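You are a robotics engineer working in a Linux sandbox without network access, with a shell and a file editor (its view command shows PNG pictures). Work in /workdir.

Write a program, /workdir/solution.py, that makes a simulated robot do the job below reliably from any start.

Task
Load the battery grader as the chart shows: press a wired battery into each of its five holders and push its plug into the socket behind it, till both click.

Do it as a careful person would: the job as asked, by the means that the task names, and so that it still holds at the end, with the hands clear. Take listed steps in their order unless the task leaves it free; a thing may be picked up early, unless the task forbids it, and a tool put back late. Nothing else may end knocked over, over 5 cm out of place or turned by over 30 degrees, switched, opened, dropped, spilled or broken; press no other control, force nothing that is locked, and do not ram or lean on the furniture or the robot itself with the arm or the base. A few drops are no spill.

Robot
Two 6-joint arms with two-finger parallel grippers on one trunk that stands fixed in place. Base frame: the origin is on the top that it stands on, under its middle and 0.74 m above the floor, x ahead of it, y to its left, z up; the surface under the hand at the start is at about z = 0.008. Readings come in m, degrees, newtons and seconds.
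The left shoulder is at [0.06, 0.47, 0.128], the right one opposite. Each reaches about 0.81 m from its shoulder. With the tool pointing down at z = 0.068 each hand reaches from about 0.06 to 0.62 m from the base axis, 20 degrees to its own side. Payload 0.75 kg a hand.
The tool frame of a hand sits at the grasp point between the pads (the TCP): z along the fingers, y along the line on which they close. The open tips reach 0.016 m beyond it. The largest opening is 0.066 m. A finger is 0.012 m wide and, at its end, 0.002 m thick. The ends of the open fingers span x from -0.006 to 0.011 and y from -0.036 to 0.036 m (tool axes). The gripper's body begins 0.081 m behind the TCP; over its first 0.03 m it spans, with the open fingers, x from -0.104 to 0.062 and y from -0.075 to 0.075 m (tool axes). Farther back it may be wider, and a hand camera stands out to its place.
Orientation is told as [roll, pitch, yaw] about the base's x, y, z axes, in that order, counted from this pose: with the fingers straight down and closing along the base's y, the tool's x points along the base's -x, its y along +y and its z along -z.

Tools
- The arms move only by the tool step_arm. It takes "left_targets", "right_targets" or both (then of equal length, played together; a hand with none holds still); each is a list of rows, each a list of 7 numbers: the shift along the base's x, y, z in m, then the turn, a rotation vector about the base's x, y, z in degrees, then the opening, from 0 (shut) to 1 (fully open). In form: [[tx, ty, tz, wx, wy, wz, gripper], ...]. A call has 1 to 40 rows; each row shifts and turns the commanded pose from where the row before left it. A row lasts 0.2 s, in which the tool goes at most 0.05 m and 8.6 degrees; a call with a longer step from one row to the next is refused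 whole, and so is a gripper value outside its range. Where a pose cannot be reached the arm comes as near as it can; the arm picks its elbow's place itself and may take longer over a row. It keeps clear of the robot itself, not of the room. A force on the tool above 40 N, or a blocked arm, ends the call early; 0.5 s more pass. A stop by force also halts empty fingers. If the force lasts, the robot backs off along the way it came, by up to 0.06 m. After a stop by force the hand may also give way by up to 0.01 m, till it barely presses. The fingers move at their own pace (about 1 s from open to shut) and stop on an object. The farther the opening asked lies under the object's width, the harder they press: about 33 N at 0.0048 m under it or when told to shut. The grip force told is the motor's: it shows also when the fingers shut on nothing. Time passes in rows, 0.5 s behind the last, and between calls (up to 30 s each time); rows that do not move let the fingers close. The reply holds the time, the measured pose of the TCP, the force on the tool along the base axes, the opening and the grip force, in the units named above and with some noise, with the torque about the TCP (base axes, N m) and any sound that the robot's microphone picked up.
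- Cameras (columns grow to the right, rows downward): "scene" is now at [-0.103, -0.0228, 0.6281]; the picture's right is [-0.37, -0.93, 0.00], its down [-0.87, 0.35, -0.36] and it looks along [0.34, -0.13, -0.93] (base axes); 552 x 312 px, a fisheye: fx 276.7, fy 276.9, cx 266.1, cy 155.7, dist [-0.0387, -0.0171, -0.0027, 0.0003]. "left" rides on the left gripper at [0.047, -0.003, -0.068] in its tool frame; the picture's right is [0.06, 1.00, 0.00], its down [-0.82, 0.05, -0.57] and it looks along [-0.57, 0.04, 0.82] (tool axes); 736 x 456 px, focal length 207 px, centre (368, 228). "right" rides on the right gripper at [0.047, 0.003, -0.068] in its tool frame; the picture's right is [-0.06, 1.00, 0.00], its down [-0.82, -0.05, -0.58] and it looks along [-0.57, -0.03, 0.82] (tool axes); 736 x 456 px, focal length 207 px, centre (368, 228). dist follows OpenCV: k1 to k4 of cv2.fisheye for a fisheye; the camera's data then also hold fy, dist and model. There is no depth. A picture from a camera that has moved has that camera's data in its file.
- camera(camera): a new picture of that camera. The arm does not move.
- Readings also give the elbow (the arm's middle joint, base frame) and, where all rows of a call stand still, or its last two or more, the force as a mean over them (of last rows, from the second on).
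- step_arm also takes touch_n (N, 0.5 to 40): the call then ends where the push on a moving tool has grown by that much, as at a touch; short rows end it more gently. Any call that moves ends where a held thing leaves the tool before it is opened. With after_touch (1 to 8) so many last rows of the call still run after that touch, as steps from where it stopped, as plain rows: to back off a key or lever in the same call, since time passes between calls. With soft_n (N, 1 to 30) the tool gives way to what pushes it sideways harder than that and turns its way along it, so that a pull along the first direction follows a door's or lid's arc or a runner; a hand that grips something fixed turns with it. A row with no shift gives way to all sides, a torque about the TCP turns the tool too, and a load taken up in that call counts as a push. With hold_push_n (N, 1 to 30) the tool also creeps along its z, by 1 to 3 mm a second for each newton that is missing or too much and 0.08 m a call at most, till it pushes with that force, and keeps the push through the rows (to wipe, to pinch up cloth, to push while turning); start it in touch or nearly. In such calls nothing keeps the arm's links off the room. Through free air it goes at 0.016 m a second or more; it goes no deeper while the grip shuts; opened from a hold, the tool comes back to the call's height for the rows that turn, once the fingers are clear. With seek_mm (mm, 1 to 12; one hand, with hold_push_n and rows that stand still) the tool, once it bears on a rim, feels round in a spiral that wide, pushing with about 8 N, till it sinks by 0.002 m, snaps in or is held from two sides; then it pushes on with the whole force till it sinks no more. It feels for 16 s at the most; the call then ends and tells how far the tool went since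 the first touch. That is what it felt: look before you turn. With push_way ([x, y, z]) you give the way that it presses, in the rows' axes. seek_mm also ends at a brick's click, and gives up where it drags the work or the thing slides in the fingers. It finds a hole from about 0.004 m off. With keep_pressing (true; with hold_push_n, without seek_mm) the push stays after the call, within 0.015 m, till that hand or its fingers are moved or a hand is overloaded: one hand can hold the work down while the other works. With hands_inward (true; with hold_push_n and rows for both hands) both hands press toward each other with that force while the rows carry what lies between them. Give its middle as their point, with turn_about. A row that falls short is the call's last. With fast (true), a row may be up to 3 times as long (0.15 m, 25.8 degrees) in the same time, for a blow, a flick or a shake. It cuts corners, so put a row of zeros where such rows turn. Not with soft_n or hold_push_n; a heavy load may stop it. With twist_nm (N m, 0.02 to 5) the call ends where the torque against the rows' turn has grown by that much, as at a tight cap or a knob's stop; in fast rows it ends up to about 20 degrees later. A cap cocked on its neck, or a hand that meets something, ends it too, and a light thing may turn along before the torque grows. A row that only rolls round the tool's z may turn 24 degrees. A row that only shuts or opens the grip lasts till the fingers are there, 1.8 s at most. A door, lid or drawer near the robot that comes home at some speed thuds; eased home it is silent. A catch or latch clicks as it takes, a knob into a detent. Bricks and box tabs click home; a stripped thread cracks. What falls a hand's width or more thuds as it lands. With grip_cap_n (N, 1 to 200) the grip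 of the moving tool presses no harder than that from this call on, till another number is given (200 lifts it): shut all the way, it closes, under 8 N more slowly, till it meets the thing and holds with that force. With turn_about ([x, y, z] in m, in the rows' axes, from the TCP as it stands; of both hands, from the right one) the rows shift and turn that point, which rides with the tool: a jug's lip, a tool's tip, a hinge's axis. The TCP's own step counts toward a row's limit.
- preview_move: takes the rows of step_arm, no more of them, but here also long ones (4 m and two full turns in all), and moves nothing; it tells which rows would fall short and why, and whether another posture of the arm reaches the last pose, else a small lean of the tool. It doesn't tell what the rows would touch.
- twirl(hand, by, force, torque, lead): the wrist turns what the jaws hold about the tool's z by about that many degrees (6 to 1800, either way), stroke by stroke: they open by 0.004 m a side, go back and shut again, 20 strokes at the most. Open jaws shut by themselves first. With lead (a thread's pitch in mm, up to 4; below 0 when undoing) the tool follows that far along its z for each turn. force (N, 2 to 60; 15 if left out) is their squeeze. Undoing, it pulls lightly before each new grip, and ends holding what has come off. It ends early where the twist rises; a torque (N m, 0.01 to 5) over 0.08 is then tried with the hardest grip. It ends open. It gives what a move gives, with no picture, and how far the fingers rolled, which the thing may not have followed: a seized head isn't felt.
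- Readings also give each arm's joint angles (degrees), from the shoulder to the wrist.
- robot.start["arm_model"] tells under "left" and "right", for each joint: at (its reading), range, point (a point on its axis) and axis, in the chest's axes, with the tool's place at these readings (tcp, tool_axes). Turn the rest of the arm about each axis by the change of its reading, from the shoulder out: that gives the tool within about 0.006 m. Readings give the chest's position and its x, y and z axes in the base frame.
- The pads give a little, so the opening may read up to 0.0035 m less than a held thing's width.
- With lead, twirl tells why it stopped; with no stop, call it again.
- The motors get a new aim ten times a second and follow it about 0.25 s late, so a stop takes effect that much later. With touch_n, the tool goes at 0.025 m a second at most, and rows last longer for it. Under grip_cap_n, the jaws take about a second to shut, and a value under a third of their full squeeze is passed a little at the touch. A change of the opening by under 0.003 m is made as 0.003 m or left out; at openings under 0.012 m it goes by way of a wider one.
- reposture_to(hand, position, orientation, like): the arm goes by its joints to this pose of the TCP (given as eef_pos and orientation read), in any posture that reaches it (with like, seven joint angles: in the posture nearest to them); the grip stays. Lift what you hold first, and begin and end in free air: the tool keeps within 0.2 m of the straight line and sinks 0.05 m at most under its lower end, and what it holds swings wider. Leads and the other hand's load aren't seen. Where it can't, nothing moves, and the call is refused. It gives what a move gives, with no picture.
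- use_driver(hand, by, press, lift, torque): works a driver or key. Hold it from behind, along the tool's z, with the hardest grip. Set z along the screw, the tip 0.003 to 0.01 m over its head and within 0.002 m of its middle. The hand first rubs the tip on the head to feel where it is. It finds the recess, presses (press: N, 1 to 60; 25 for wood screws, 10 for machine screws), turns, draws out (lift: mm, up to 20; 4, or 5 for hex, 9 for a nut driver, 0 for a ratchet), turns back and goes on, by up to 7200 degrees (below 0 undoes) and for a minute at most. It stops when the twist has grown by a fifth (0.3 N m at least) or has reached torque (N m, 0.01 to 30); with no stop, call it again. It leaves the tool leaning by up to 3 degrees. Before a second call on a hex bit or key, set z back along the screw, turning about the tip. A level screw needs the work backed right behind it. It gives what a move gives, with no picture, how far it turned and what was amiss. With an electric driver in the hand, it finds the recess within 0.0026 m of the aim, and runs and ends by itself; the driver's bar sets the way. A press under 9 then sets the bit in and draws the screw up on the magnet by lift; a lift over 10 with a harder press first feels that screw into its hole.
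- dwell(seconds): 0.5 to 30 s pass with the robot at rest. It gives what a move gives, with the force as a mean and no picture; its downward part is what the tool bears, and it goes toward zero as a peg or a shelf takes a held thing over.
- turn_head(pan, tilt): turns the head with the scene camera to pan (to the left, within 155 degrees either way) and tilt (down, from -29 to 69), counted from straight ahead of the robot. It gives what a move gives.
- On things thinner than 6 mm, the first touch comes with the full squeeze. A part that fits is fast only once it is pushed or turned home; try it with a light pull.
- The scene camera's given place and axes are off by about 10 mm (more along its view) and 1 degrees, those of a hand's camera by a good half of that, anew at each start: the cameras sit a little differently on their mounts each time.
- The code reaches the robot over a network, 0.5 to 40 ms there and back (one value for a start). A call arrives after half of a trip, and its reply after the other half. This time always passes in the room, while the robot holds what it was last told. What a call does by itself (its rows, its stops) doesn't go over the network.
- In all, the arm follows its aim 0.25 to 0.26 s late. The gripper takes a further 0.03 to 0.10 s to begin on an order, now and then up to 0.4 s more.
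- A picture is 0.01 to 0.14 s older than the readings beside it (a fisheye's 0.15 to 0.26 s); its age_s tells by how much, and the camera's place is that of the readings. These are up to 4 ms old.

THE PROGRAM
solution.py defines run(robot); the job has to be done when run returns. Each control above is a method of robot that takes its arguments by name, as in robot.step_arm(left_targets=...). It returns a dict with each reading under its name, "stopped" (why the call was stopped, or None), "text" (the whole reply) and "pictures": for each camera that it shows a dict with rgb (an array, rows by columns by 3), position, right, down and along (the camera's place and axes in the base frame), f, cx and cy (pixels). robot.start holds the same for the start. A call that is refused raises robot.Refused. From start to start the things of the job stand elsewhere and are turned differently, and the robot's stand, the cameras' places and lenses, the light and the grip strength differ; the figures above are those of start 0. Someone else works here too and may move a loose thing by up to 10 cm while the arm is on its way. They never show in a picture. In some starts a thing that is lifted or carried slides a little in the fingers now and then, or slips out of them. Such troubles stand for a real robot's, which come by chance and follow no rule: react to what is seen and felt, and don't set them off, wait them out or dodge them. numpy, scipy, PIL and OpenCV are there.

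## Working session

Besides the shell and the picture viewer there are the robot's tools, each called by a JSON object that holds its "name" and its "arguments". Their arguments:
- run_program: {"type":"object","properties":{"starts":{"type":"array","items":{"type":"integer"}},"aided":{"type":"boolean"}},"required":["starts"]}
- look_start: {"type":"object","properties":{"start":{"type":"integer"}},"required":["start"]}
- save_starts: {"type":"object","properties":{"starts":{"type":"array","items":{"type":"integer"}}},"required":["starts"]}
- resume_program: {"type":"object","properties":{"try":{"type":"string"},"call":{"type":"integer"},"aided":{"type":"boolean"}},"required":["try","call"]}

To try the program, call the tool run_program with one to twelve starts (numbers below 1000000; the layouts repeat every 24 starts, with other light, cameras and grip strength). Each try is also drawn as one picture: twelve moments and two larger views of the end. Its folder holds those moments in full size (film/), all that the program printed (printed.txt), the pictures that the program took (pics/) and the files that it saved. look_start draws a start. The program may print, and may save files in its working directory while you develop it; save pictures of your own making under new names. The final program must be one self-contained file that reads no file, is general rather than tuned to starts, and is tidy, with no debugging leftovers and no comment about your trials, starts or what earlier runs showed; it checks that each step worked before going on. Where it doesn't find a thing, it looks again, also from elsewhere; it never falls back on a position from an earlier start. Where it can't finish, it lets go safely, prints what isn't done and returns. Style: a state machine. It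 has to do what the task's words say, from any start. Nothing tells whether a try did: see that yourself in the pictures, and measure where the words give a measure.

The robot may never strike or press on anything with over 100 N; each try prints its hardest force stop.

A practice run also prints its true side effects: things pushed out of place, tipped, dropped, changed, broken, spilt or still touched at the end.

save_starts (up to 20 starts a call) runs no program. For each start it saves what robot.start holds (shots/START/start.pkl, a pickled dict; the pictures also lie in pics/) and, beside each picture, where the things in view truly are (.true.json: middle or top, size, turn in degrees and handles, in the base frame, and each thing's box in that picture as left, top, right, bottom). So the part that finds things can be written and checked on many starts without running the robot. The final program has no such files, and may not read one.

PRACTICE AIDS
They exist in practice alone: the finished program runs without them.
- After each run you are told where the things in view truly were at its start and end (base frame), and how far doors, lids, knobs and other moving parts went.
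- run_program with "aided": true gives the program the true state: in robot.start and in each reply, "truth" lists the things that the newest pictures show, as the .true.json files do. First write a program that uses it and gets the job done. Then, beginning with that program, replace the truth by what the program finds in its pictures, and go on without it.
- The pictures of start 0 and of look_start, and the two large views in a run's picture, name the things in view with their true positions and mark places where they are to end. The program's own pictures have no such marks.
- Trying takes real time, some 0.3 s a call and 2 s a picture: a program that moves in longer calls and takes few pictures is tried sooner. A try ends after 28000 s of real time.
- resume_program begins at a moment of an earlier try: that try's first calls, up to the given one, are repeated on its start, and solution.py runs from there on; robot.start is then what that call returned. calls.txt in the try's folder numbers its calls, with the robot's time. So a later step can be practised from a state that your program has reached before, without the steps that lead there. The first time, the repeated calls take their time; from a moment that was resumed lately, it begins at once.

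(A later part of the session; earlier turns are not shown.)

```bash
cd /workdir; ls; ls runs/086_start720029 runs/086_start720029/pics | head -100; cat runs/086_start720029/printed.txt; wc -l src/*
```

```text
__pycache__
bak
dev
dump.py
pics
runs
shots
solution.py
src
start0
runs/086_start720029:
calls.txt
film
film.png
pics
printed.txt
solution.py

runs/086_start720029/pics:
000_left.json
000_left.png
000_right.json
000_right.png
000_scene.json
000_scene.png
005_scene.json
005_scene.png
006_left.json
006_left.png
007_left.json
007_left.png
008_left.json
008_left.png
009_left.json
009_left.png
016_scene.json
016_scene.png
017_left.json
017_left.png
018_left.json
018_left.png
019_left.json
019_left.png
020_left.json
020_left.png
025_scene.json
025_scene.png
026_left.json
026_left.png
027_left.json
027_left.png
028_left.json
028_left.png
029_left.json
029_left.png
036_scene.json
036_scene.png
037_left.json
037_left.png
038_left.json
038_left.png
039_left.json
039_left.png
040_left.json
040_left.png
047_scene.json
047_scene.png
048_left.json
048_left.png
049_left.json
049_left.png
050_left.json
050_left.png
051_left.json
051_left.png
056_scene.json
056_scene.png
057_left.json
057_left.png
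058_left.json
058_left.png
059_left.json
059_left.png
060_left.json
060_left.png
067_scene.json
067_scene.png
068_left.json
068_left.png
069_left.json
069_left.png
070_left.json
070_left.png
071_left.json
071_left.png
078_scene.json
078_scene.png
079_left.json
079_left.png
080_left.json
080_left.png
081_left.json
081_left.png
082_left.json
082_left.png
087_scene.json
087_scene.png
088_left.json
088_left.png
089_left.json
CALIBRATE: the left camera does not find the grader
CALIBRATE: the left camera does not find the grader
CALIBRATE: the left camera does not find the grader
CALIBRATE: the left camera does not find the grader
CALIBRATE: the left camera does not find the grader
CALIBRATE: the left camera does not find the grader
CALIBRATE: the left camera does not find the grader
CALIBRATE: the left camera does not find the grader
CALIBRATE: the left camera does not find the grader
CALIBRATE: the left camera does not find the grader
Not done: CH 1 has no battery.
Not done: CH 2 has no battery.
Not done: CH 3 has no battery.
Not done: CH 4 has no battery.
Not done: CH 5 has no battery.
   192 src/a_head.py
   289 src/b_vision.py
   119 src/b_wlead.py
   174 src/b_xplug.py
   457 src/c_arm.py
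   871 src/e_job.py
  2102 total
```

```bash
cd /workdir; cat src/c_arm.py
```

```text
# ---------------------------------------------------------------------------- arms

STIFFNESS = np.array([85.0, 240.0, 125.0, 65.0, 115.0, 30.0])  # of the joints, in N m per radian
BLOCKED_N, FIRM_N = 16, 22


def sounds_in(reply):
    return re.findall(r"heard: (.*)", reply.get("text", ""))


class Chain:
    """The kinematics of an arm, in the base frame."""

    def __init__(self, model, chest):
        self.used = [i for i, (low, high) in enumerate(model["range"]) if high > low]
        self.axes = unit(np.array(model["axis"])[self.used]) @ chest[:3, :3].T
        self.points = apply(chest, np.array(model["point"])[self.used])
        self.zero = np.array(model["at"])[self.used] * DEG
        self.limits = np.array(model["range"])[self.used] * DEG
        turn = Rotation.from_matrix(np.array(model["tool_axes"]).T).as_matrix()
        self.tool = chest @ pose(turn, model["tcp"])
        self.shoulder = self.points[1]
        self.wrist = apply(inv(self.tool), self.points[4])
        self.length = np.linalg.norm(np.diff(self.points[[1, 2, 4]], axis=0), axis=1).sum()

    def forward(self, joints, point=None):
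        """The tool's pose, and how each joint nudges it (or a point of it)."""
        frame, axes, points = np.eye(4), [], []
        for axis, place, angle in zip(self.axes, self.points, joints - self.zero):
            axes.append(frame[:3, :3] @ axis)
            points.append(apply(frame, place))
            turn = rot(axis * angle)
            frame = frame @ pose(turn, place - turn @ place)
        frame = frame @ self.tool
        point = frame[:3, 3] if point is None else apply(frame, point)
        return frame, np.hstack([axes, np.cross(axes, point - np.array(points))]).T

    def inverse(self, target, joints):
        """The joint angles for a tool pose in the posture of `joints`, or None."""
        for _ in range(30):
            frame, jacobian = self.forward(joints)
            miss = between(frame, target)
            if np.abs(miss).max() < 2e-5:
                return joints
            step = np.linalg.solve(jacobian.T @ jacobian + 1e-6 * np.eye(6), jacobian.T @ miss)
            joints = joints + step / max(1, np.abs(step).max() / 0.4)
        return None

    def solve(self, target):
        """The joint angles for a tool pose in the arm's usual posture, or None."""
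        if self.stretch(target) > 1:
            return None
        joints = self.zero.copy()
        was, goal = (apply(frame, self.wrist) - self.points[0] for frame in (self.tool, target))
        joints[0] += wrap(np.arctan2(goal[1], goal[0]) - np.arctan2(was[1], was[0])) * self.axes[0][2]
        frame, jacobian = self.forward(joints)
        was, goal = frame[:, 1], target[:, 1]
        joints[5] += (np.arctan2(goal[1], goal[0]) - np.arctan2(was[1], was[0])) * np.sign(jacobian[2, 5])
        joints = self.inverse(target, wrap(joints))
        return None if joints is None else wrap(joints)

    def stretch(self, frame):
        """How much of the arm's length the tool pose takes."""
        return np.linalg.norm(apply(frame, self.wrist) - self.shoulder) / self.length

    def allows(self, joints, margin=3 * DEG):
        return bool(np.all((joints > self.limits[:, 0] + margin) & (joints < self.limits[:, 1] - margin)))

    def is_supple(self, joints):
        """Whether the wrist has room to turn the tool some way about every axis."""
        return joints[4] > 15 * DEG and self.allows(joints, np.array([0, 0, 0, 12, 0, 12]) * DEG / np.sin(joints[4]))


class Slack:
    """How far each joint rests behind its aim: its sag, plus or minus its friction. A Kalman filter."""

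    def __init__(self):
        self.state = np.c_[np.zeros(6), (0.28, 0.6, 0.42, 0.2, 0.12, 0.15)] * DEG
        self.doubt = np.tile(np.diag(np.square((1.0 * DEG, 0.1 * DEG))), (6, 1, 1))

    def lead(self, way):
        return self.state[:, 0] + way * self.state[:, 1]

    def rest(self, joints, aims):
        """Where the joints come to rest for each of these aims, for a few likely frictions."""
        friction = self.state[:, 1] + np.array([-0.07, 0, 0.07])[:, None, None] * DEG
        return np.clip(joints, aims - self.state[:, 0] - friction, aims - self.state[:, 0] + friction)

    def learn(self, lag, moved, travel):
        """Take in the lag after a move in free air; `travel` is the largest turn of a joint."""
        self.doubt += np.diag(np.square((0.02 * DEG + 0.05 * travel, 0.01 * DEG + 0.002 * min(travel, 0.4))))
        for joint, (sag, friction) in enumerate(self.state):
            stuck = abs(moved[joint]) < 0.025 * DEG
            slope = np.array([1, np.sign(lag[joint] - sag if stuck else moved[joint])])
            surprise = lag[joint] + stuck * slope[1] * 0.1 * DEG - slope @ (sag, friction)
            if stuck and surprise * slope[1] < 0:
                continue
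            spread = self.doubt[joint] @ slope
            gain = spread / (slope @ spread + (0.12 * DEG) ** 2)
            self.state[joint] += gain * surprise
            self.doubt[joint] -= np.outer(gain, spread)
        self.state[:, 1] = np.clip(self.state[:, 1], 0.08 * DEG, 1.3 * DEG)


class Hand:
    """An arm with its gripper and camera, moved and read in the world frame.

    The readings are off by the joints' zero errors and by the camera's mount. These and the
    robot's place are estimated from every picture of the grader, by a Kalman filter.
    """

    def __init__(self, robot, side):
        self.robot, self.side, self.reply = robot, side, robot.start
        start = robot.start
        chest = pose(Rotation.from_matrix(np.array(start["chest axes"]).T).as_matrix(), start["chest position"])
        self.chain = Chain(start["arm_model"][side], chest)
        self.command, self.opening = self.reading(), FULL_OPENING
        self.mount = inv(self.reading()) @ View(start["pictures"][side]).told
        self.stand = np.eye(4)
        self.zeros = np.zeros(6)
        self.trim = np.eye(4)
        self.doubt = np.diag(np.square(np.r_[np.array([0.5, 0.5, 0.6, 2.5, 2.5, 3.0]) * DEG,
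                                             3 * DEG, 0.03, 0.03, 1 * MM, [0.5 * DEG] * 3]))
        self.slack = Slack()
        self.sounds = []

    # Readings.

    def value(self, name):
        return self.reply[f"{self.side}_{name}"]

    def reading(self):
        turn = Rotation.from_euler("xyz", self.value("orientation"), degrees=True).as_matrix()
        return pose(turn @ np.diag([-1.0, 1.0, -1.0]), self.value("eef_pos"))

    def joints(self):
        """The joint angles, to the finer steps of the tool's reading."""
        coarse = np.array(self.value("joint angles"))[self.chain.used] * DEG
        frame, jacobian = self.chain.forward(coarse)
        weights = np.array([1 / (0.1 * DEG)] * 3 + [1 / (0.15 * MM)] * 3)
        rows = np.vstack([jacobian * weights[:, None], np.eye(6) / (0.1 * DEG)])
        miss = np.r_[between(frame, self.reading()) * weights, np.zeros(6)]
        return coarse + np.linalg.lstsq(rows, miss, rcond=None)[0]

    def clicked(self):
        return any(word in sound for sound in self.sounds for word in ("snap", "click"))

    def force(self):
        return self.stand[:3, :3] @ self.value("force")

    def tool(self):
        """Where the tool truly is."""
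        return self.stand @ self.chain.forward(self.joints() + self.zeros)[0] @ self.trim

    def tip(self):
        return apply(self.tool(), TIP)

    def joints_for(self, target):
        """The joint readings at which the tool truly is at target, or None."""
        joints = self.chain.solve(inv(self.stand) @ target @ inv(self.trim))
        if joints is None or not self.chain.allows(joints - self.zeros):
            return None
        return joints - self.zeros

    def stretch(self, target):
        return self.chain.stretch(inv(self.stand) @ target @ inv(self.trim))

    def leaning(self, target, place=None):
        """A world pose, leant about a place or its fingertips as far toward the shoulder as the reach demands."""
        place = apply(target, TIP) if place is None else np.array(place)
        axis = unit(np.cross((0, 0, 1), apply(self.stand, self.chain.shoulder) - place))
        turns = map(rot, np.outer(np.arange(0, 42, 3) * DEG, axis))
        leant = [pose(turn, place - turn @ place) @ target for turn in turns]
        return next((tool for tool in leant if self.stretch(tool) < 0.95), leant[-1])

    # Pictures.

    def look(self):
        reply = self.robot.camera(camera=self.side)
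        self.sounds += sounds_in(reply)
        view = View(reply["pictures"][self.side])
        view.camera = self.tool() @ self.mount
        view.cover = finger_cover(view, self.mount, self.value("width"))
        return view

    def look_from(self, station, place):
        """A picture of a place from a world pose, or from as near to it as the arm gets; None if it can't go."""
        target = self.leaning(station, place)
        target = shifted(target, z=apply(station, TIP)[2] - apply(target, TIP)[2])
        if not (self.reaches(target) and self.move(target)):
            return None
        view = self.look()
        self.find_grader(view)
        return view

    def find_mount(self, view):
        """Find the camera's place on the hand from the open fingers. True if that worked."""
        outline = finger_outline(self.value("width"))
        spread = [0.5 * DEG] * 3 + [0.008] * 3
        shifts = 0.007 * (np.indices((3, 3, 3)).reshape(3, -1).T - 1)
        fits = [Fit(view, outline, self.mount, pose(None, shift), spread, (16, 8, 4, 2, 2), TIP)
                for shift in shifts]
        best = max(fits, key=lambda fit: fit.count)
        if best.count >= 46:
            self.mount = inv(best.pose) @ self.mount
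        return best.count >= 46

    def find_grader(self, view, guess=None, reaches=(6, 3, 2)):
        """Correct the hand's pose by the grader in a picture. True if it was seen well enough."""
        camera = view.camera if guess is None else guess
        spread = np.r_[[1 * DEG] * 3, [3 * MM] * 3] * (1 if guess is None else 4)
        fit = Fit(view, grader_outline, camera, np.eye(4), spread, reaches, camera[:3, 3])
        if fit.count < 25:
            return False
        view.camera = inv(fit.pose) @ camera
        self._learn(view.camera, np.linalg.inv(fit.information))
        return True

    def _learn(self, camera, noise):
        joints = self.joints()
        noise = noise + np.diag(np.square([0.25 * DEG] * 3 + [0.8 * MM] * 3))
        self.trim = np.eye(4)
        turn = self.stand[:3, :3]
        frame, jacobian = self.chain.forward(joints + self.zeros, self.mount[:3, 3])
        tool = self.stand @ frame
        expected = tool @ self.mount
        slopes = np.zeros((6, 13))
        slopes[:, :6] = np.vstack([turn @ jacobian[:3], turn @ jacobian[3:]])
        slopes[:, 6] = np.r_[0, 0, 1, np.cross((0, 0, 1), expected[:3, 3] - self.stand[:3, 3])]
        slopes[3:, 7:10] = np.eye(3)
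        lever = expected[:3, 3] - apply(tool, TIP)
        slopes[:, 10:] = np.vstack([tool[:3, :3], np.cross(tool[:3, :3].T, lever).T])
        gain = self.doubt @ slopes.T @ np.linalg.inv(slopes @ self.doubt @ slopes.T + noise)
        change = gain @ between(expected, camera)
        self.doubt = self.doubt - gain @ slopes @ self.doubt
        self.zeros = self.zeros + change[:6]
        self.stand = nudged(self.stand, np.r_[0, 0, change[6:10]])
        self.mount = pose(rot(change[10:]), TIP - rot(change[10:]) @ TIP) @ self.mount
        self.trim = inv(self.tool()) @ camera @ inv(self.mount)

    # Moves.

    def grip_value(self):
        return float(np.clip(self.opening / FULL_OPENING, 0, 1))

    def rows(self, frames, pace):
        """Rows that take the commanded pose through frames, `pace` m a row at the most."""
        rows, last = [], self.command
        grip = self.grip_value()
        for frame in frames:
            step = between(last, frame)
            count = int(np.ceil(max(1, np.linalg.norm(step[3:]) / pace, np.linalg.norm(step[:3]) / (8.4 * DEG))))
            rows += [[*map(float, step[3:] / count), *map(float, step[:3] / count / DEG), grip]] * count
            last = frame
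        return rows

    def send(self, frames, pace=0.048):
        """Command the tool through base frames. False if it was stopped or fell short."""
        rows = self.rows(frames, pace)
        for first in range(0, len(rows), 40):
            self.reply = self.robot.step_arm(**{f"{self.side}_targets": rows[first:first + 40]})
            self.sounds += sounds_in(self.reply)
            if self.reply["stopped"] or "out of reach" in self.reply["text"]:
                self.command = self.reading()
                return False
        self.command = frames[-1]
        return True

    def path(self, targets, pace):
        """Joint readings, a row apart, on straight lines through world poses; None if out of reach."""
        path, last = [], self.joints()
        for target in targets:
            joints = self.joints_for(target)
            if joints is None:
                return None
            frames = [self.chain.forward(last + t * (joints - last))[0] for t in np.linspace(0, 1, 5)]
            turn = max(np.linalg.norm(between(a, b)[:3]) for a, b in zip(frames, frames[1:]))
            start, shift = frames[0][:3, 3], frames[-1][:3, 3] - frames[0][:3, 3]
            count = int(max(np.linalg.norm(shift) / pace, 4 * turn / (7 * DEG))) + 1
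            for t in np.arange(1, count + 1) / count:
                curved = last + t * (joints - last)
                straight = self.chain.inverse(pose(self.chain.forward(curved)[0][:3, :3], start + t * shift), curved)
                path.append(curved if straight is None else straight)
            last = joints
        return path

    def can_link(self, targets):
        """Whether the joints lead through these world poses without a flip."""
        last = None
        for target in targets:
            joints = self.joints_for(target) if self.stretch(target) < 0.965 else None
            if joints is None or not self.chain.is_supple(joints):
                return False
            if last is not None and np.abs(joints - last).max() > 150 * DEG:
                return False
            last = joints
        return True

    def reaches(self, *targets):
        """Whether the arm can go through these world poses from where it is."""
        path = self.path(targets, 0.1) if max(map(self.stretch, targets)) < 0.97 else None
        if path is None:
            return False
        keep = np.unique(np.linspace(len(path) - 1, 0, 36).round().astype(int))
        frames = [self.command] + [self.chain.forward(path[i])[0] for i in keep]
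        steps = [between(a, b) for a, b in zip(frames, frames[1:])]
        rows = [[*map(float, step[3:]), *map(float, step[:3] / DEG), self.grip_value()] for step in steps]
        try:
            return "every row is in reach" in self.robot.preview_move(**{f"{self.side}_targets": rows})["text"]
        except self.robot.Refused:
            return False

    def follow(self, path):
        """Take the joints along a path, leading each by its lag, and come to rest."""
        before = last = self.joints()
        frames, way = [], np.zeros(6)
        for joints in path:
            way = np.where(np.abs(joints - last) > 0.02 * DEG, np.sign(joints - last), way)
            aim = joints + self.slack.lead(way)
            frames.append(self.chain.forward(aim)[0])
            last = joints
        if not self.send(frames + frames[-1:] * (1 if len(path) == 1 else 2)):
            return False
        return self._came_to_rest(aim, before, way if len(path) > 1 else None)

    def _came_to_rest(self, aim, before, way=None):
        """Learn from the lag that a move has left. False if something is in the hand's way."""
        if np.linalg.norm(self.force()) > BLOCKED_N:
            return False
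        now = self.joints()
        self.slack.learn(aim - now, now - before if way is None else way, np.abs(now - before).max())
        return True

    def move(self, *targets, pace=0.04):
        """Take the tool through world poses in free air. False if that didn't work."""
        path = self.path(targets, pace)
        return path is not None and self.follow(path)

    def withdraw(self, step, pace=0.04):
        """Shift the tool by a world step, or as nearly so as the arm can."""
        target = shifted(self.tool(), *step)
        if self.is_twisted() or not self.can_link([self.tool(), target]):
            self.send([self.stepped(self.command, step)], pace)
        else:
            self.move(target, pace=pace)

    def is_twisted(self):
        """Whether the wrist has flipped or a joint is at its end."""
        return self.joints()[4] < 0 or not self.chain.allows(self.joints())

    def untwist(self, target):
        """Go by the joints to a world pose, in the arm's usual posture."""
        joints = self.joints_for(target)
        frame, like = self.chain.forward(joints)[0], np.zeros(7)
        like[self.chain.used] = joints / DEG
        orientation = Rotation.from_matrix(frame[:3, :3] * (-1, 1, -1)).as_euler("xyz", degrees=True)
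        self.reply = self.robot.reposture_to(hand=self.side, position=frame[:3, 3].tolist(),
                                             orientation=orientation.tolist(), like=like.tolist())
        self.command = frame

    def off_line(self, target, point, way):
        """How far a point of the tool is short of a world pose, and how it misses the line that leads there."""
        miss = apply(target, point) - apply(self.tool(), point)
        return miss @ way, miss - (miss @ way) * way

    def stepped(self, command, step):
        return shifted(command, *(self.stand[:3, :3].T @ step))

    def approach(self, target, point, way, run_up):
        """Bring a point of the tool to a world pose along a straight line. False if that didn't work.

        The run-up takes up the joints' friction, and the small steps after it turn no joint back.
        """
        for _ in range(3):
            if not all(self.move(shifted(target, *(-back * way)), pace=0.015) for back in (run_up + 0.008, run_up)):
                return False
            for _ in range(12):
                short, aside = self.off_line(target, point, way)
                size = np.linalg.norm(aside)
                if short < 0.8 * MM:
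                    break
                step = min(short, 2 * MM) * way + (size / 2 if size < 1.5 * MM else min(size, 2 * MM)) * unit(aside)
                if not self.send([self.stepped(self.command, step)] * 2):
                    return False
            if short < 2 * MM and size < 1.2 * MM:
                return True
        return short < 2 * MM and size < 2.5 * MM

    def press(self, target, point, way, forces, entered=np.inf, stay=False):
        """Push a point of the tool along `way` to a world pose, with one force after the other. True at a click.

        The arm is far softer in some directions than in others. So it aims only a little ahead,
        and the force comes from leading each joint by the torque that it has to give. The robot
        takes a long lead for a blocked arm, which only makes that push brief.
        A click is followed by one last, firm push. It does not push firmly while more than `entered` short.
        """
        command, aimed = self.command, self.off_line(target, point, way)[0]
        self.sounds.clear()
        for force in forces:
            clicked = self.clicked()
            force = FIRM_N * way if clicked else force
            short, aside = self.off_line(target, point, way)
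            if short > entered and force @ way >= FIRM_N and not clicked:
                break
            step = aimed - np.clip(short - 1.5 * MM, 0, max(aimed, 0))
            command, aimed = self.stepped(command, step * way + 0.4 * aside * (force @ way < 2)), aimed - step
            joints = self.joints()
            aim = self.chain.inverse(command, joints)
            torques = self.chain.forward(joints, point)[1][3:].T @ self.stand[:3, :3].T @ force
            if aim is None:
                break
            sent = self.send([self.chain.forward(aim + torques / STIFFNESS)[0]] * 2)
            TRAIL.append(trail(self, target, point, way, force))
            if clicked or not sent and "blocked" not in str(self.reply["stopped"]):
                break
        if not stay:
            self.relax()
        return self.clicked()

    def relax(self):
        """Stop pushing, and stay."""
        self.send([self.chain.forward(self.joints() + self.slack.lead(0))[0]] * 2, 0.015)

    def creep(self, target):
        """Bring the fingertips closer to those of a world pose by a pure shift, which jitters least."""
        before = self.joints()
        aim = self.chain.inverse(self.command, before)
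        slopes = self.stand[:3, :3] @ self.chain.forward(before, TIP)[1].reshape(2, 3, 6)
        per_shift = np.linalg.inv(self.chain.forward(before)[1])[:, 3:]
        turn = between(self.tool(), target)[:3]
        miss = apply(target, TIP) - self.tip()
        shift = self.stand[:3, :3].T @ miss
        for size in (4 * MM, 1.5 * MM, 0.5 * MM, 0.15 * MM):
            shifts = shift + size * GRID
            moved = self.slack.rest(before, aim + shifts @ per_shift.T) - before
            cost = (np.sum((moved @ slopes[1].T - miss) ** 2, axis=-1)
                    + np.sum((0.03 * (moved @ slopes[0].T - turn)) ** 2, axis=-1)).mean(axis=0)
            shift = shifts[np.argmin(cost)]
        return self.send([shifted(self.command, *shift)] * 2) and self._came_to_rest(aim + per_shift @ shift, before)

    def settle(self, target, tolerance, tries):
        """Move to a world pose and correct until the fingertips are there. False if they aren't near."""
        miss = np.inf
        for enough in [tolerance] * (tries - 1) + [2 * tolerance] * 3:
            if not (self.creep(target) if miss < 3 * MM else self.move(target, pace=0.015)):
                return False
            miss = np.linalg.norm(self.tip() - apply(target, TIP))
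            if miss < enough:
                break
        return miss < 3 * tolerance

    def grip(self, opening):
        self.opening = opening
        self.send([self.command])
```

```bash
cd /workdir; sed -n 1,330p src/e_job.py
```

```text
# ---------------------------------------------------------------------------- the job

State = Enum("State", "FIND_GRADER CALIBRATE PLAN "
                      "SURVEY INSPECT CHOOSE FETCH PICK_CELL CARRY_CELL PRESS_CELL CHECK_CELL "
                      "FIND_PLUG RELAY ROLL_CELL PICK_PLUG CARRY_PLUG TOUCH_PANEL PUSH_PLUG CHECK_PLUG "
                      "MEND FINISH")
SIDES = {"left": 1, "right": -1}
CHANNELS = (0, 1, 4, 3, 2)
TRIES = 10
TRAVEL_Z = 0.16
LIFT = 0.19
LANE = 0.035
CELL_HOLD = (0.002, 0, -0.003)
CELL_GRIP, PLUG_GRIP = (0.014, 0.021), (0.009, 0.012)
# Forces of the pushes. A battery that does not click is slid to and fro, off the holder's end walls; a plug is rocked.
CELL_FORCES = np.array([(ahead, 0, -down) for down, ahead in (
    (0, 0), (0, 0), (3, 0), (7, 0), (11, 0), (15, 0), (20, 0),
    (16, 12), (21, 12), (16, -12), (21, -12), (25, 0), (31, 0))])
TOUCH_FORCES = np.outer((0, 0, 0, 0, 1, 2, 3), AHEAD)
PLUG_FORCES = np.vstack([np.outer((0, 0, 1, 3, 6, 10, 13, 16, 19, 22), AHEAD),
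                         (22, 0, -5), (22, 0, 5), (28, 0, 0), (22, 5, 0), (22, -5, 0), (34, 0, 0)])
RESEATING_FORCES = np.outer((0, 3, 7, 11, 15, 19, 23, 27), DOWN)
# The battery's way down: how far behind and over its seat it is, and its pitch in degrees.
LAYING = ((0.055, 0.18, 15), (0.055, 0.15, 15), (0.028, 0.125, 15),
          (0.003, 0.085, 10), (-0.003, 0.045, 0), (0, 0.025, 0))
# The plug's way to its socket: its x, how far aside it is, its height, and its yaw and pitch in degrees.
PLUGGING = ((0.142, 0, 0.08, 0, 15), (0.125, 0.008, 0.078, -20, 15),
            (0.082, 0.008, 0.07, -20, 5), (0.078, 0, 0.04, 0, 0))
# The fingertips' way that lays down a battery which hangs by its lead: how far ahead and how high they are.
TOWING = ((0, 0.235), (0, 0.2), (0.06, 0.165), (0.125, 0.1), (0.18, 0.04), (0.205, 0.025), (0.24, 0.022))
# Where the left hand calibrates itself on the grader, and the right one opposite: place, yaw and tilt.
CALIBRATION = (((0.02, 0.12, 0.08), -0.5, 0.3), ((0, 0.10, 0.06), 0, 0), ((0.06, 0.08, 0.06), 0, 0.6))
# Where to look at a place from: the fingertips' x and y from it and their height, yaw and tilt in degrees.
HIGH = ((0.10, 0.05, 0.15, 0, 10), (0.05, -0.05, 0.15, 0, 5))
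STEEP = ((0.0, -0.04, 0.11, 0, 5), (0.045, 0, 0.11, 0, -5), (0.0, 0.04, 0.11, 0, 5))
OVERHEAD = ((0.04, -0.015, 0.11, 0, -5), (0.04, 0.015, 0.11, 0, -5))
SLANT = ((-0.06, -0.025, 0.12, 22, 20), (-0.07, 0, 0.14, 0, 12), (-0.06, 0.025, 0.12, -22, 20))


class Setback(Exception):
    """A step that did not work."""


def need(condition, trouble):
    if not condition:
        raise Setback(trouble)


def squared(held):
    """A held thing's pose in the tool frame, once the pads have centred and squared it."""
    x = unit(held[:3, 0] * (1, 0, 1))
    y = np.array([0, np.sign(held[1, 1]), 0])
    return pose(np.stack([x, y, np.cross(x, y)], axis=1), held[:3, 3] * (1, 0, 1))


def plug_hold(plug, angles):
    """The deepest hold on a plug, in its frame, that keeps the gripper clear; None if there is none."""
    plug = shifted(plug, z=sinking(apply(plug, PLUG_CORNERS)))
    holds = (tip_pose((x * MM, 0, z * MM), *angles) for z, x in product((-4.5, -3, -1.5, 0), (9, 7)))
    clear = (hold for hold in holds if is_clear(plug @ hold, 0.021) and is_clear(drawn_back(plug @ hold, 0.02), 0.03))
    return next(clear, None)


def plug_grasps(plug):
    """The ways to take a plug so that it can be pushed home, the best first.

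    Each is given as the plug's pose, either side up, and the tool's angles on it.
    """
    ways = []
    for face, *angles in product((plug, rolled(plug, np.pi)), (0, 15, -15, 28, -28), (30, 38, 22, 45), (0, 9, -9)):
        lean = np.arccos(-(face @ tip_pose((0, 0, 0), *np.multiply(angles, DEG)))[2, 2]) / DEG
        hold = plug_hold(face, np.multiply(angles, DEG)) if lean < 72 else None
        if hold is not None:
            askew = np.abs(np.subtract(angles, (0, 30, 0))) @ (0.12, 0.2, 0.25)
            cost = askew + max(lean - 55, 0) / 5 + apply(hold, TIP)[2] / MM
            ways.append((cost, face, np.multiply(angles, DEG)))
    return [way[1:] for way in sorted(ways, key=lambda way: way[0])]


def pinches(hand, piece, plugged):
    """The tool poses that pinch a piece of lead and keep the gripper clear, the best first."""
    place = piece[:3, 3] + (0, 0, sinking(piece[None, :3, 3] - (0, 0, 1.5 * MM)))
    pitch = np.clip(np.arcsin(piece[2, 0]), -15 * DEG, 40 * DEG)
    for tilt, roll in product((pitch, pitch + 20 * DEG, 0), (0, 25 * DEG, -25 * DEG)):
        touching = hand.leaning(tip_pose(place, heading(piece), tilt, roll))
        tools = (drawn_back(touching, -depth * MM) for depth in (5, 3, 1.3))
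        clear = (tool for tool in tools if is_clear(tool, 0.014, plugged) and is_clear(drawn_back(tool, 0.02), 0.02))
        tool = next(clear, None)
        if tool is not None:
            yield tool


def can_carry(hand, tools):
    """Whether a shut hand can go on from a grasp, the first of these poses, and is clear once it has lifted off."""
    return hand.can_link(tools) and all(is_clear(tool, 0.012) for tool in tools[2:])


class Battery:
    """A battery: where the survey saw it and, once it is inspected, its pose and its lead."""

    def __init__(self, spot, side):
        self.spot, self.side = spot, side
        self.inspected = self.towed = False
        self.pose = self.lead = self.pieces = None

    def lies_at(self, spot):
        return distance(self.spot, spot) < 0.005 and abs(self.spot[:3, 0] @ spot[:3, 0]) > 0.99

    def tail(self):
        """Where its lead ends, in its own frame."""
        return apply(inv(self.pose), self.lead[-1])

    def curled(self):
        """Whether its plug lies anywhere but straight ahead of it, or did before it was towed."""
        return self.towed or np.linalg.norm(self.tail()[:2] - (0.17, 0)) > 0.035

    def tucked(self):
        """Whether its lead runs back so close to it that the holder would trap the lead."""
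        x, y, z = apply(inv(self.pose), self.lead[3:]).T
        return np.any((np.abs(x) < CELL_HALF - 0.005) & (np.hypot(y, z) < 0.015) & (z < 0.004))

    def lies_under(self, other):
        """Whether lifting this one would drag the other: of two crossed leads, the shorter arm is on top."""
        for one, two, lead_low in ((self, other, True), (other, self, False)):
            local = apply(inv(two.pose), one.lead[2:])
            over = (np.abs(local[:, 0]) < CELL_HALF) & (np.abs(local[:, 1]) < CELL_R / 2)
            if over.any():
                return (local[over, 2].mean() < CELL_R / 2) == lead_low
        gaps = np.linalg.norm(self.lead[:, None, :2] - other.lead[:, :2], axis=2)
        mine, theirs = np.unravel_index(np.argmin(gaps), gaps.shape)
        return gaps.min() < 0.005 and theirs < mine


class Job:
    """The state machine: each state's method does one step, checks it, and names the next state."""

    def __init__(self, robot):
        self.robot = robot
        self.hands = {side: Hand(robot, side) for side in SIDES}
        self.hand = self.hands["left"]
        self.scene_fix = None
        self.loose, self.seated = [], {}
        self.plugged, self.clicked, self.checked = set(), set(), set()
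        self.battery = self.channel = self.plug = self.lead = self.views = self.held = self.mending = None
        self.goal, self.failures, self.bad_spots, self.towed_to = "setup", Counter(), [], []
        self.touches = 0

    # Getting about.

    def rise(self, hand, height=TRAVEL_Z):
        if hand.tip()[2] < height - 0.02:
            hand.withdraw((hand.tip()[2] - height) * DOWN)

    def park(self, hand):
        """Take a hand out of the other's way and out of the scene camera's view."""
        place = apply(hand.stand, (0.28, 0.47 * SIDES[hand.side], 0.2))
        if np.linalg.norm(hand.tip() - place) > 0.03 or hand.is_twisted():
            self.rise(hand)
            hand.opening = FULL_OPENING
            if hand.is_twisted() or not hand.move(tip_pose(place)):
                with suppress(self.robot.Refused):
                    hand.untwist(tip_pose(place))

    def take(self, hand):
        """Go on with this hand."""
        for other in self.hands.values():
            if other is not hand or other.is_twisted():
                self.park(other)
        self.hand = hand

    def hands_for(self, thing):
        """Both hands, the one that is nearer to a thing first."""
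        return sorted(self.hands.values(), key=lambda hand: hand.stretch(tip_pose(thing[:3, 3])))

    def come_near(self, hand, tool, opening, onward):
        """Bring a hand close to a grasp, if it can reach that and go on from there."""
        self.take(hand)
        self.rise(hand, 0.13)
        before = drawn_back(tool, 0.02)
        above = shifted(before, z=max(0.03, 0.12 - apply(before, TIP)[2]))
        hand.opening = opening
        if not hand.reaches(above, tool, *onward):
            return False
        need(hand.move(above, shifted(before, z=0.015)) and hand.move(before, pace=0.015), "the hand's way is blocked")
        return True

    def pinch_lead(self, hands, pieces, routes):
        """Pinch the first piece of a lead at which there is room and reach, lift it, and give its route onward."""
        for (length, piece), hand in product(pieces, hands):
            for tool in pinches(hand, piece, self.plugged):
                leant = (list(map(hand.leaning, route)) for route in routes(tool, length))
                route = next((route for route in leant if can_carry(hand, [tool] + route)), None)
                if route is not None and self.come_near(hand, tool, 0.02, route):
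                    note("pinch", round(length, 3), pp(piece), (tool_angles(tool) / DEG).round(), (tool_angles(route[-1]) / DEG).round())
                    hand.find_grader(hand.look())
                    hand.opening = 0.015
                    need(hand.settle(drawn_back(tool, 0.005), 1.5 * MM, 4), "the fingers do not get to the lead")
                    hand.send([hand.stepped(hand.command, 0.008 * tool[:3, 2])] * 2)
                    hand.grip(0)
                    need(hand.move(route[0], pace=0.012), "the lead is caught")
                    return route[1:]
        raise Setback("there is no room for the fingers at the lead")

    def holds(self, widths):
        return self.hand.opening == 0 and widths[0] < self.hand.value("width") < widths[1]

    def take_hold(self, tool, widths):
        """Move the open fingers around a thing, and shut them on its sides."""
        self.hand.settle(tool, 1 * MM, 4)
        need(np.linalg.norm(self.hand.tip() - apply(tool, TIP)) < 0.005, "the fingers do not get around it")
        self.hand.grip(0)
        need(self.holds(widths), "the fingers do not have it by its sides")

    def press_home(self, forces):
        """Push on from where the hand is. True at a click."""
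        way = unit(forces[-1])
        self.hand.relax()
        return self.hand.press(shifted(self.hand.tool(), *(0.005 * way)), TIP, way, forces)

    def lead_clings(self):
        """Whether a lead hangs at a fingertip: then it shows there however far the fingers are opened."""
        hand, tips = self.hand, np.ones(2, bool)
        for opening in (0.026, 0.046, FULL_OPENING):
            if tips.any() and is_clear(hand.tool(), opening):
                hand.grip(opening)
                view = hand.look()
                around = TIP + 2 * MM * GRID + np.outer((1, -1), (0, opening / 2, 0))[:, None]
                tips &= read_at(view, lead_odds(view), apply(hand.tool(), around)).max(axis=1) > 0.3
                note("clings", read_at(view, lead_odds(view), apply(hand.tool(), around)).max(axis=1))
        return tips.any()

    def release(self, opening):
        """Open the fingers and draw back. A pinched lead that clings to one of them is wiped off on the other."""
        hand, pinched = self.hand, self.hand.value("width") < 0.004
        hand.grip(opening)
        hand.withdraw(-0.03 * hand.tool()[:3, 2], pace=0.015)
        for _ in range(4):
            if not (pinched and self.lead_clings()):
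                break
            hand.grip(0)
            hand.grip(opening)

    # Looking.

    def scene(self, pan):
        """A picture of the scene camera, with the camera's place as the robot tells it."""
        self.robot.turn_head(pan=pan, tilt=68)
        view = View(self.robot.camera(camera="scene")["pictures"]["scene"])
        view.camera = view.told
        return view

    def look_at(self, place, stations):
        """Pictures of a place from those of the stations that the hand gets to."""
        self.rise(self.hand, 0.13)
        self.hand.opening = FULL_OPENING
        views = [self.hand.look_from(tip_pose((place[0] + x, place[1] + y, z), yaw * DEG, tilt * DEG), place)
                 for x, y, z, yaw, tilt in stations]
        return [view for view in views if view is not None]

    def new_spots(self, view, known):
        """The loose batteries in a picture that are not among the known ones."""
        taken = known + [seat_pose(channel) for channel in self.seated]
        cells = find_cells(view, (-0.08, 0), (0.33, 0.66), 2 * MM)
        return [cell for cell in cells if abs(apply(inv(self.hand.stand), cell[:3, 3])[1]) < 0.6
                and all(np.any(np.abs(apply(inv(other), cell[:3, 3])[:2]) > (0.035, 0.016)) for other in taken)]

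    def see_cell(self, view, guess, radius, heights):
        """The pose of the battery that lies nearest to a guess, or None."""
        fits = []
        for height in heights:
            cells = find_cells(view, guess[:2, 3], (radius + 0.04,) * 2, 1.5 * MM, height)
            if cells:
                cell = min(cells, key=lambda cell: distance(cell, guess))
                cell = cell if cell[:3, 0] @ guess[:3, 0] > 0 else reversed_pose(cell)
                spread = [1e-4, (3 if height < 0.015 else 12) * DEG, 10 * DEG, 0.005, 0.005, 0.005]
                fits.append(Fit(view, cell_outline, view.camera, cell, spread, (8, 5, 3, 2)))
        best = max(fits, key=lambda fit: fit.count, default=None)
        return best.pose if best and best.count >= 25 else None

    def follow_lead(self, views, cell, rivals=()):
        """The traces of a battery's lead. Adds pictures while in doubt."""
        for index in (4, 18, None):
            traces = trace_own_lead(views, cell, rivals, thorough=len(views) > 5)
            lead, score = traces[0]
            unseen = sum(view.shows(lead) for view in views) < 2
            note("lead", len(views), round(score, 2), unseen.sum(), apply(inv(cell), lead[-1]).round(3))
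            if index is None or score > 0.2 and unseen.sum() < 3:
                return traces
            views += self.look_at(lead[unseen].mean(axis=0) if unseen.sum() >= 3 and score > 0 else lead[index], STEEP)

    def see_held_cell(self):
        """Find how the battery now lies in the hand."""
        hand = self.hand
        need(self.holds(CELL_GRIP), "the battery has slipped out")
        view = hand.look()
        hand.find_grader(view)
        spread = [1e-4, 3 * DEG, 1.5 * DEG, 0.005, 0.001, 0.003]
        fits = [Fit(view, cell_outline, hand.mount, self.held @ pose(None, (x, 0, 0)), spread, (12, 6, 3, 2))
                for x in (0, -0.008, 0.008)]
        fit = max(fits, key=lambda fit: fit.count)
        note("held cell", pp(inv(self.held) @ fit.pose), [f.count for f in fits])
        need(fit.count >= 25, "the battery is not seen between the fingers")
        self.held = fit.pose

    def see_held_plug(self):
        """A fit of the plug in the hand."""
        hand = self.hand
        need(self.holds(PLUG_GRIP), "the plug has slipped out")
        view = hand.look()
        hand.find_grader(view)
        fit = fit_held_plug(view, hand.mount, self.held)
        note("held plug", pp(inv(self.held) @ fit.pose), np.bincount(fit.matched[:, 9].astype(int), minlength=5), "at", pp(inv(socket_pose(self.channel)) @ hand.tool() @ fit.pose))
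        keep("held", hand.tool() @ fit.pose, [view])
        need(fit.count >= 9, "the plug is not seen between the fingers")
        return fit

    # Setting up.

    def find_grader(self):
        """Find the row of holders with the scene camera."""
        for hand in self.hands.values():
            self.park(hand)
        for pan in (0, 20, -20):
            view = self.scene(pan)
            row = find_holder_row(view, (0.28, 0), (0.3, 0.4))
            if row is not None:
                self.scene_fix = righted(view.told, row) @ inv(view.told)
                for hand in self.hands.values():
```

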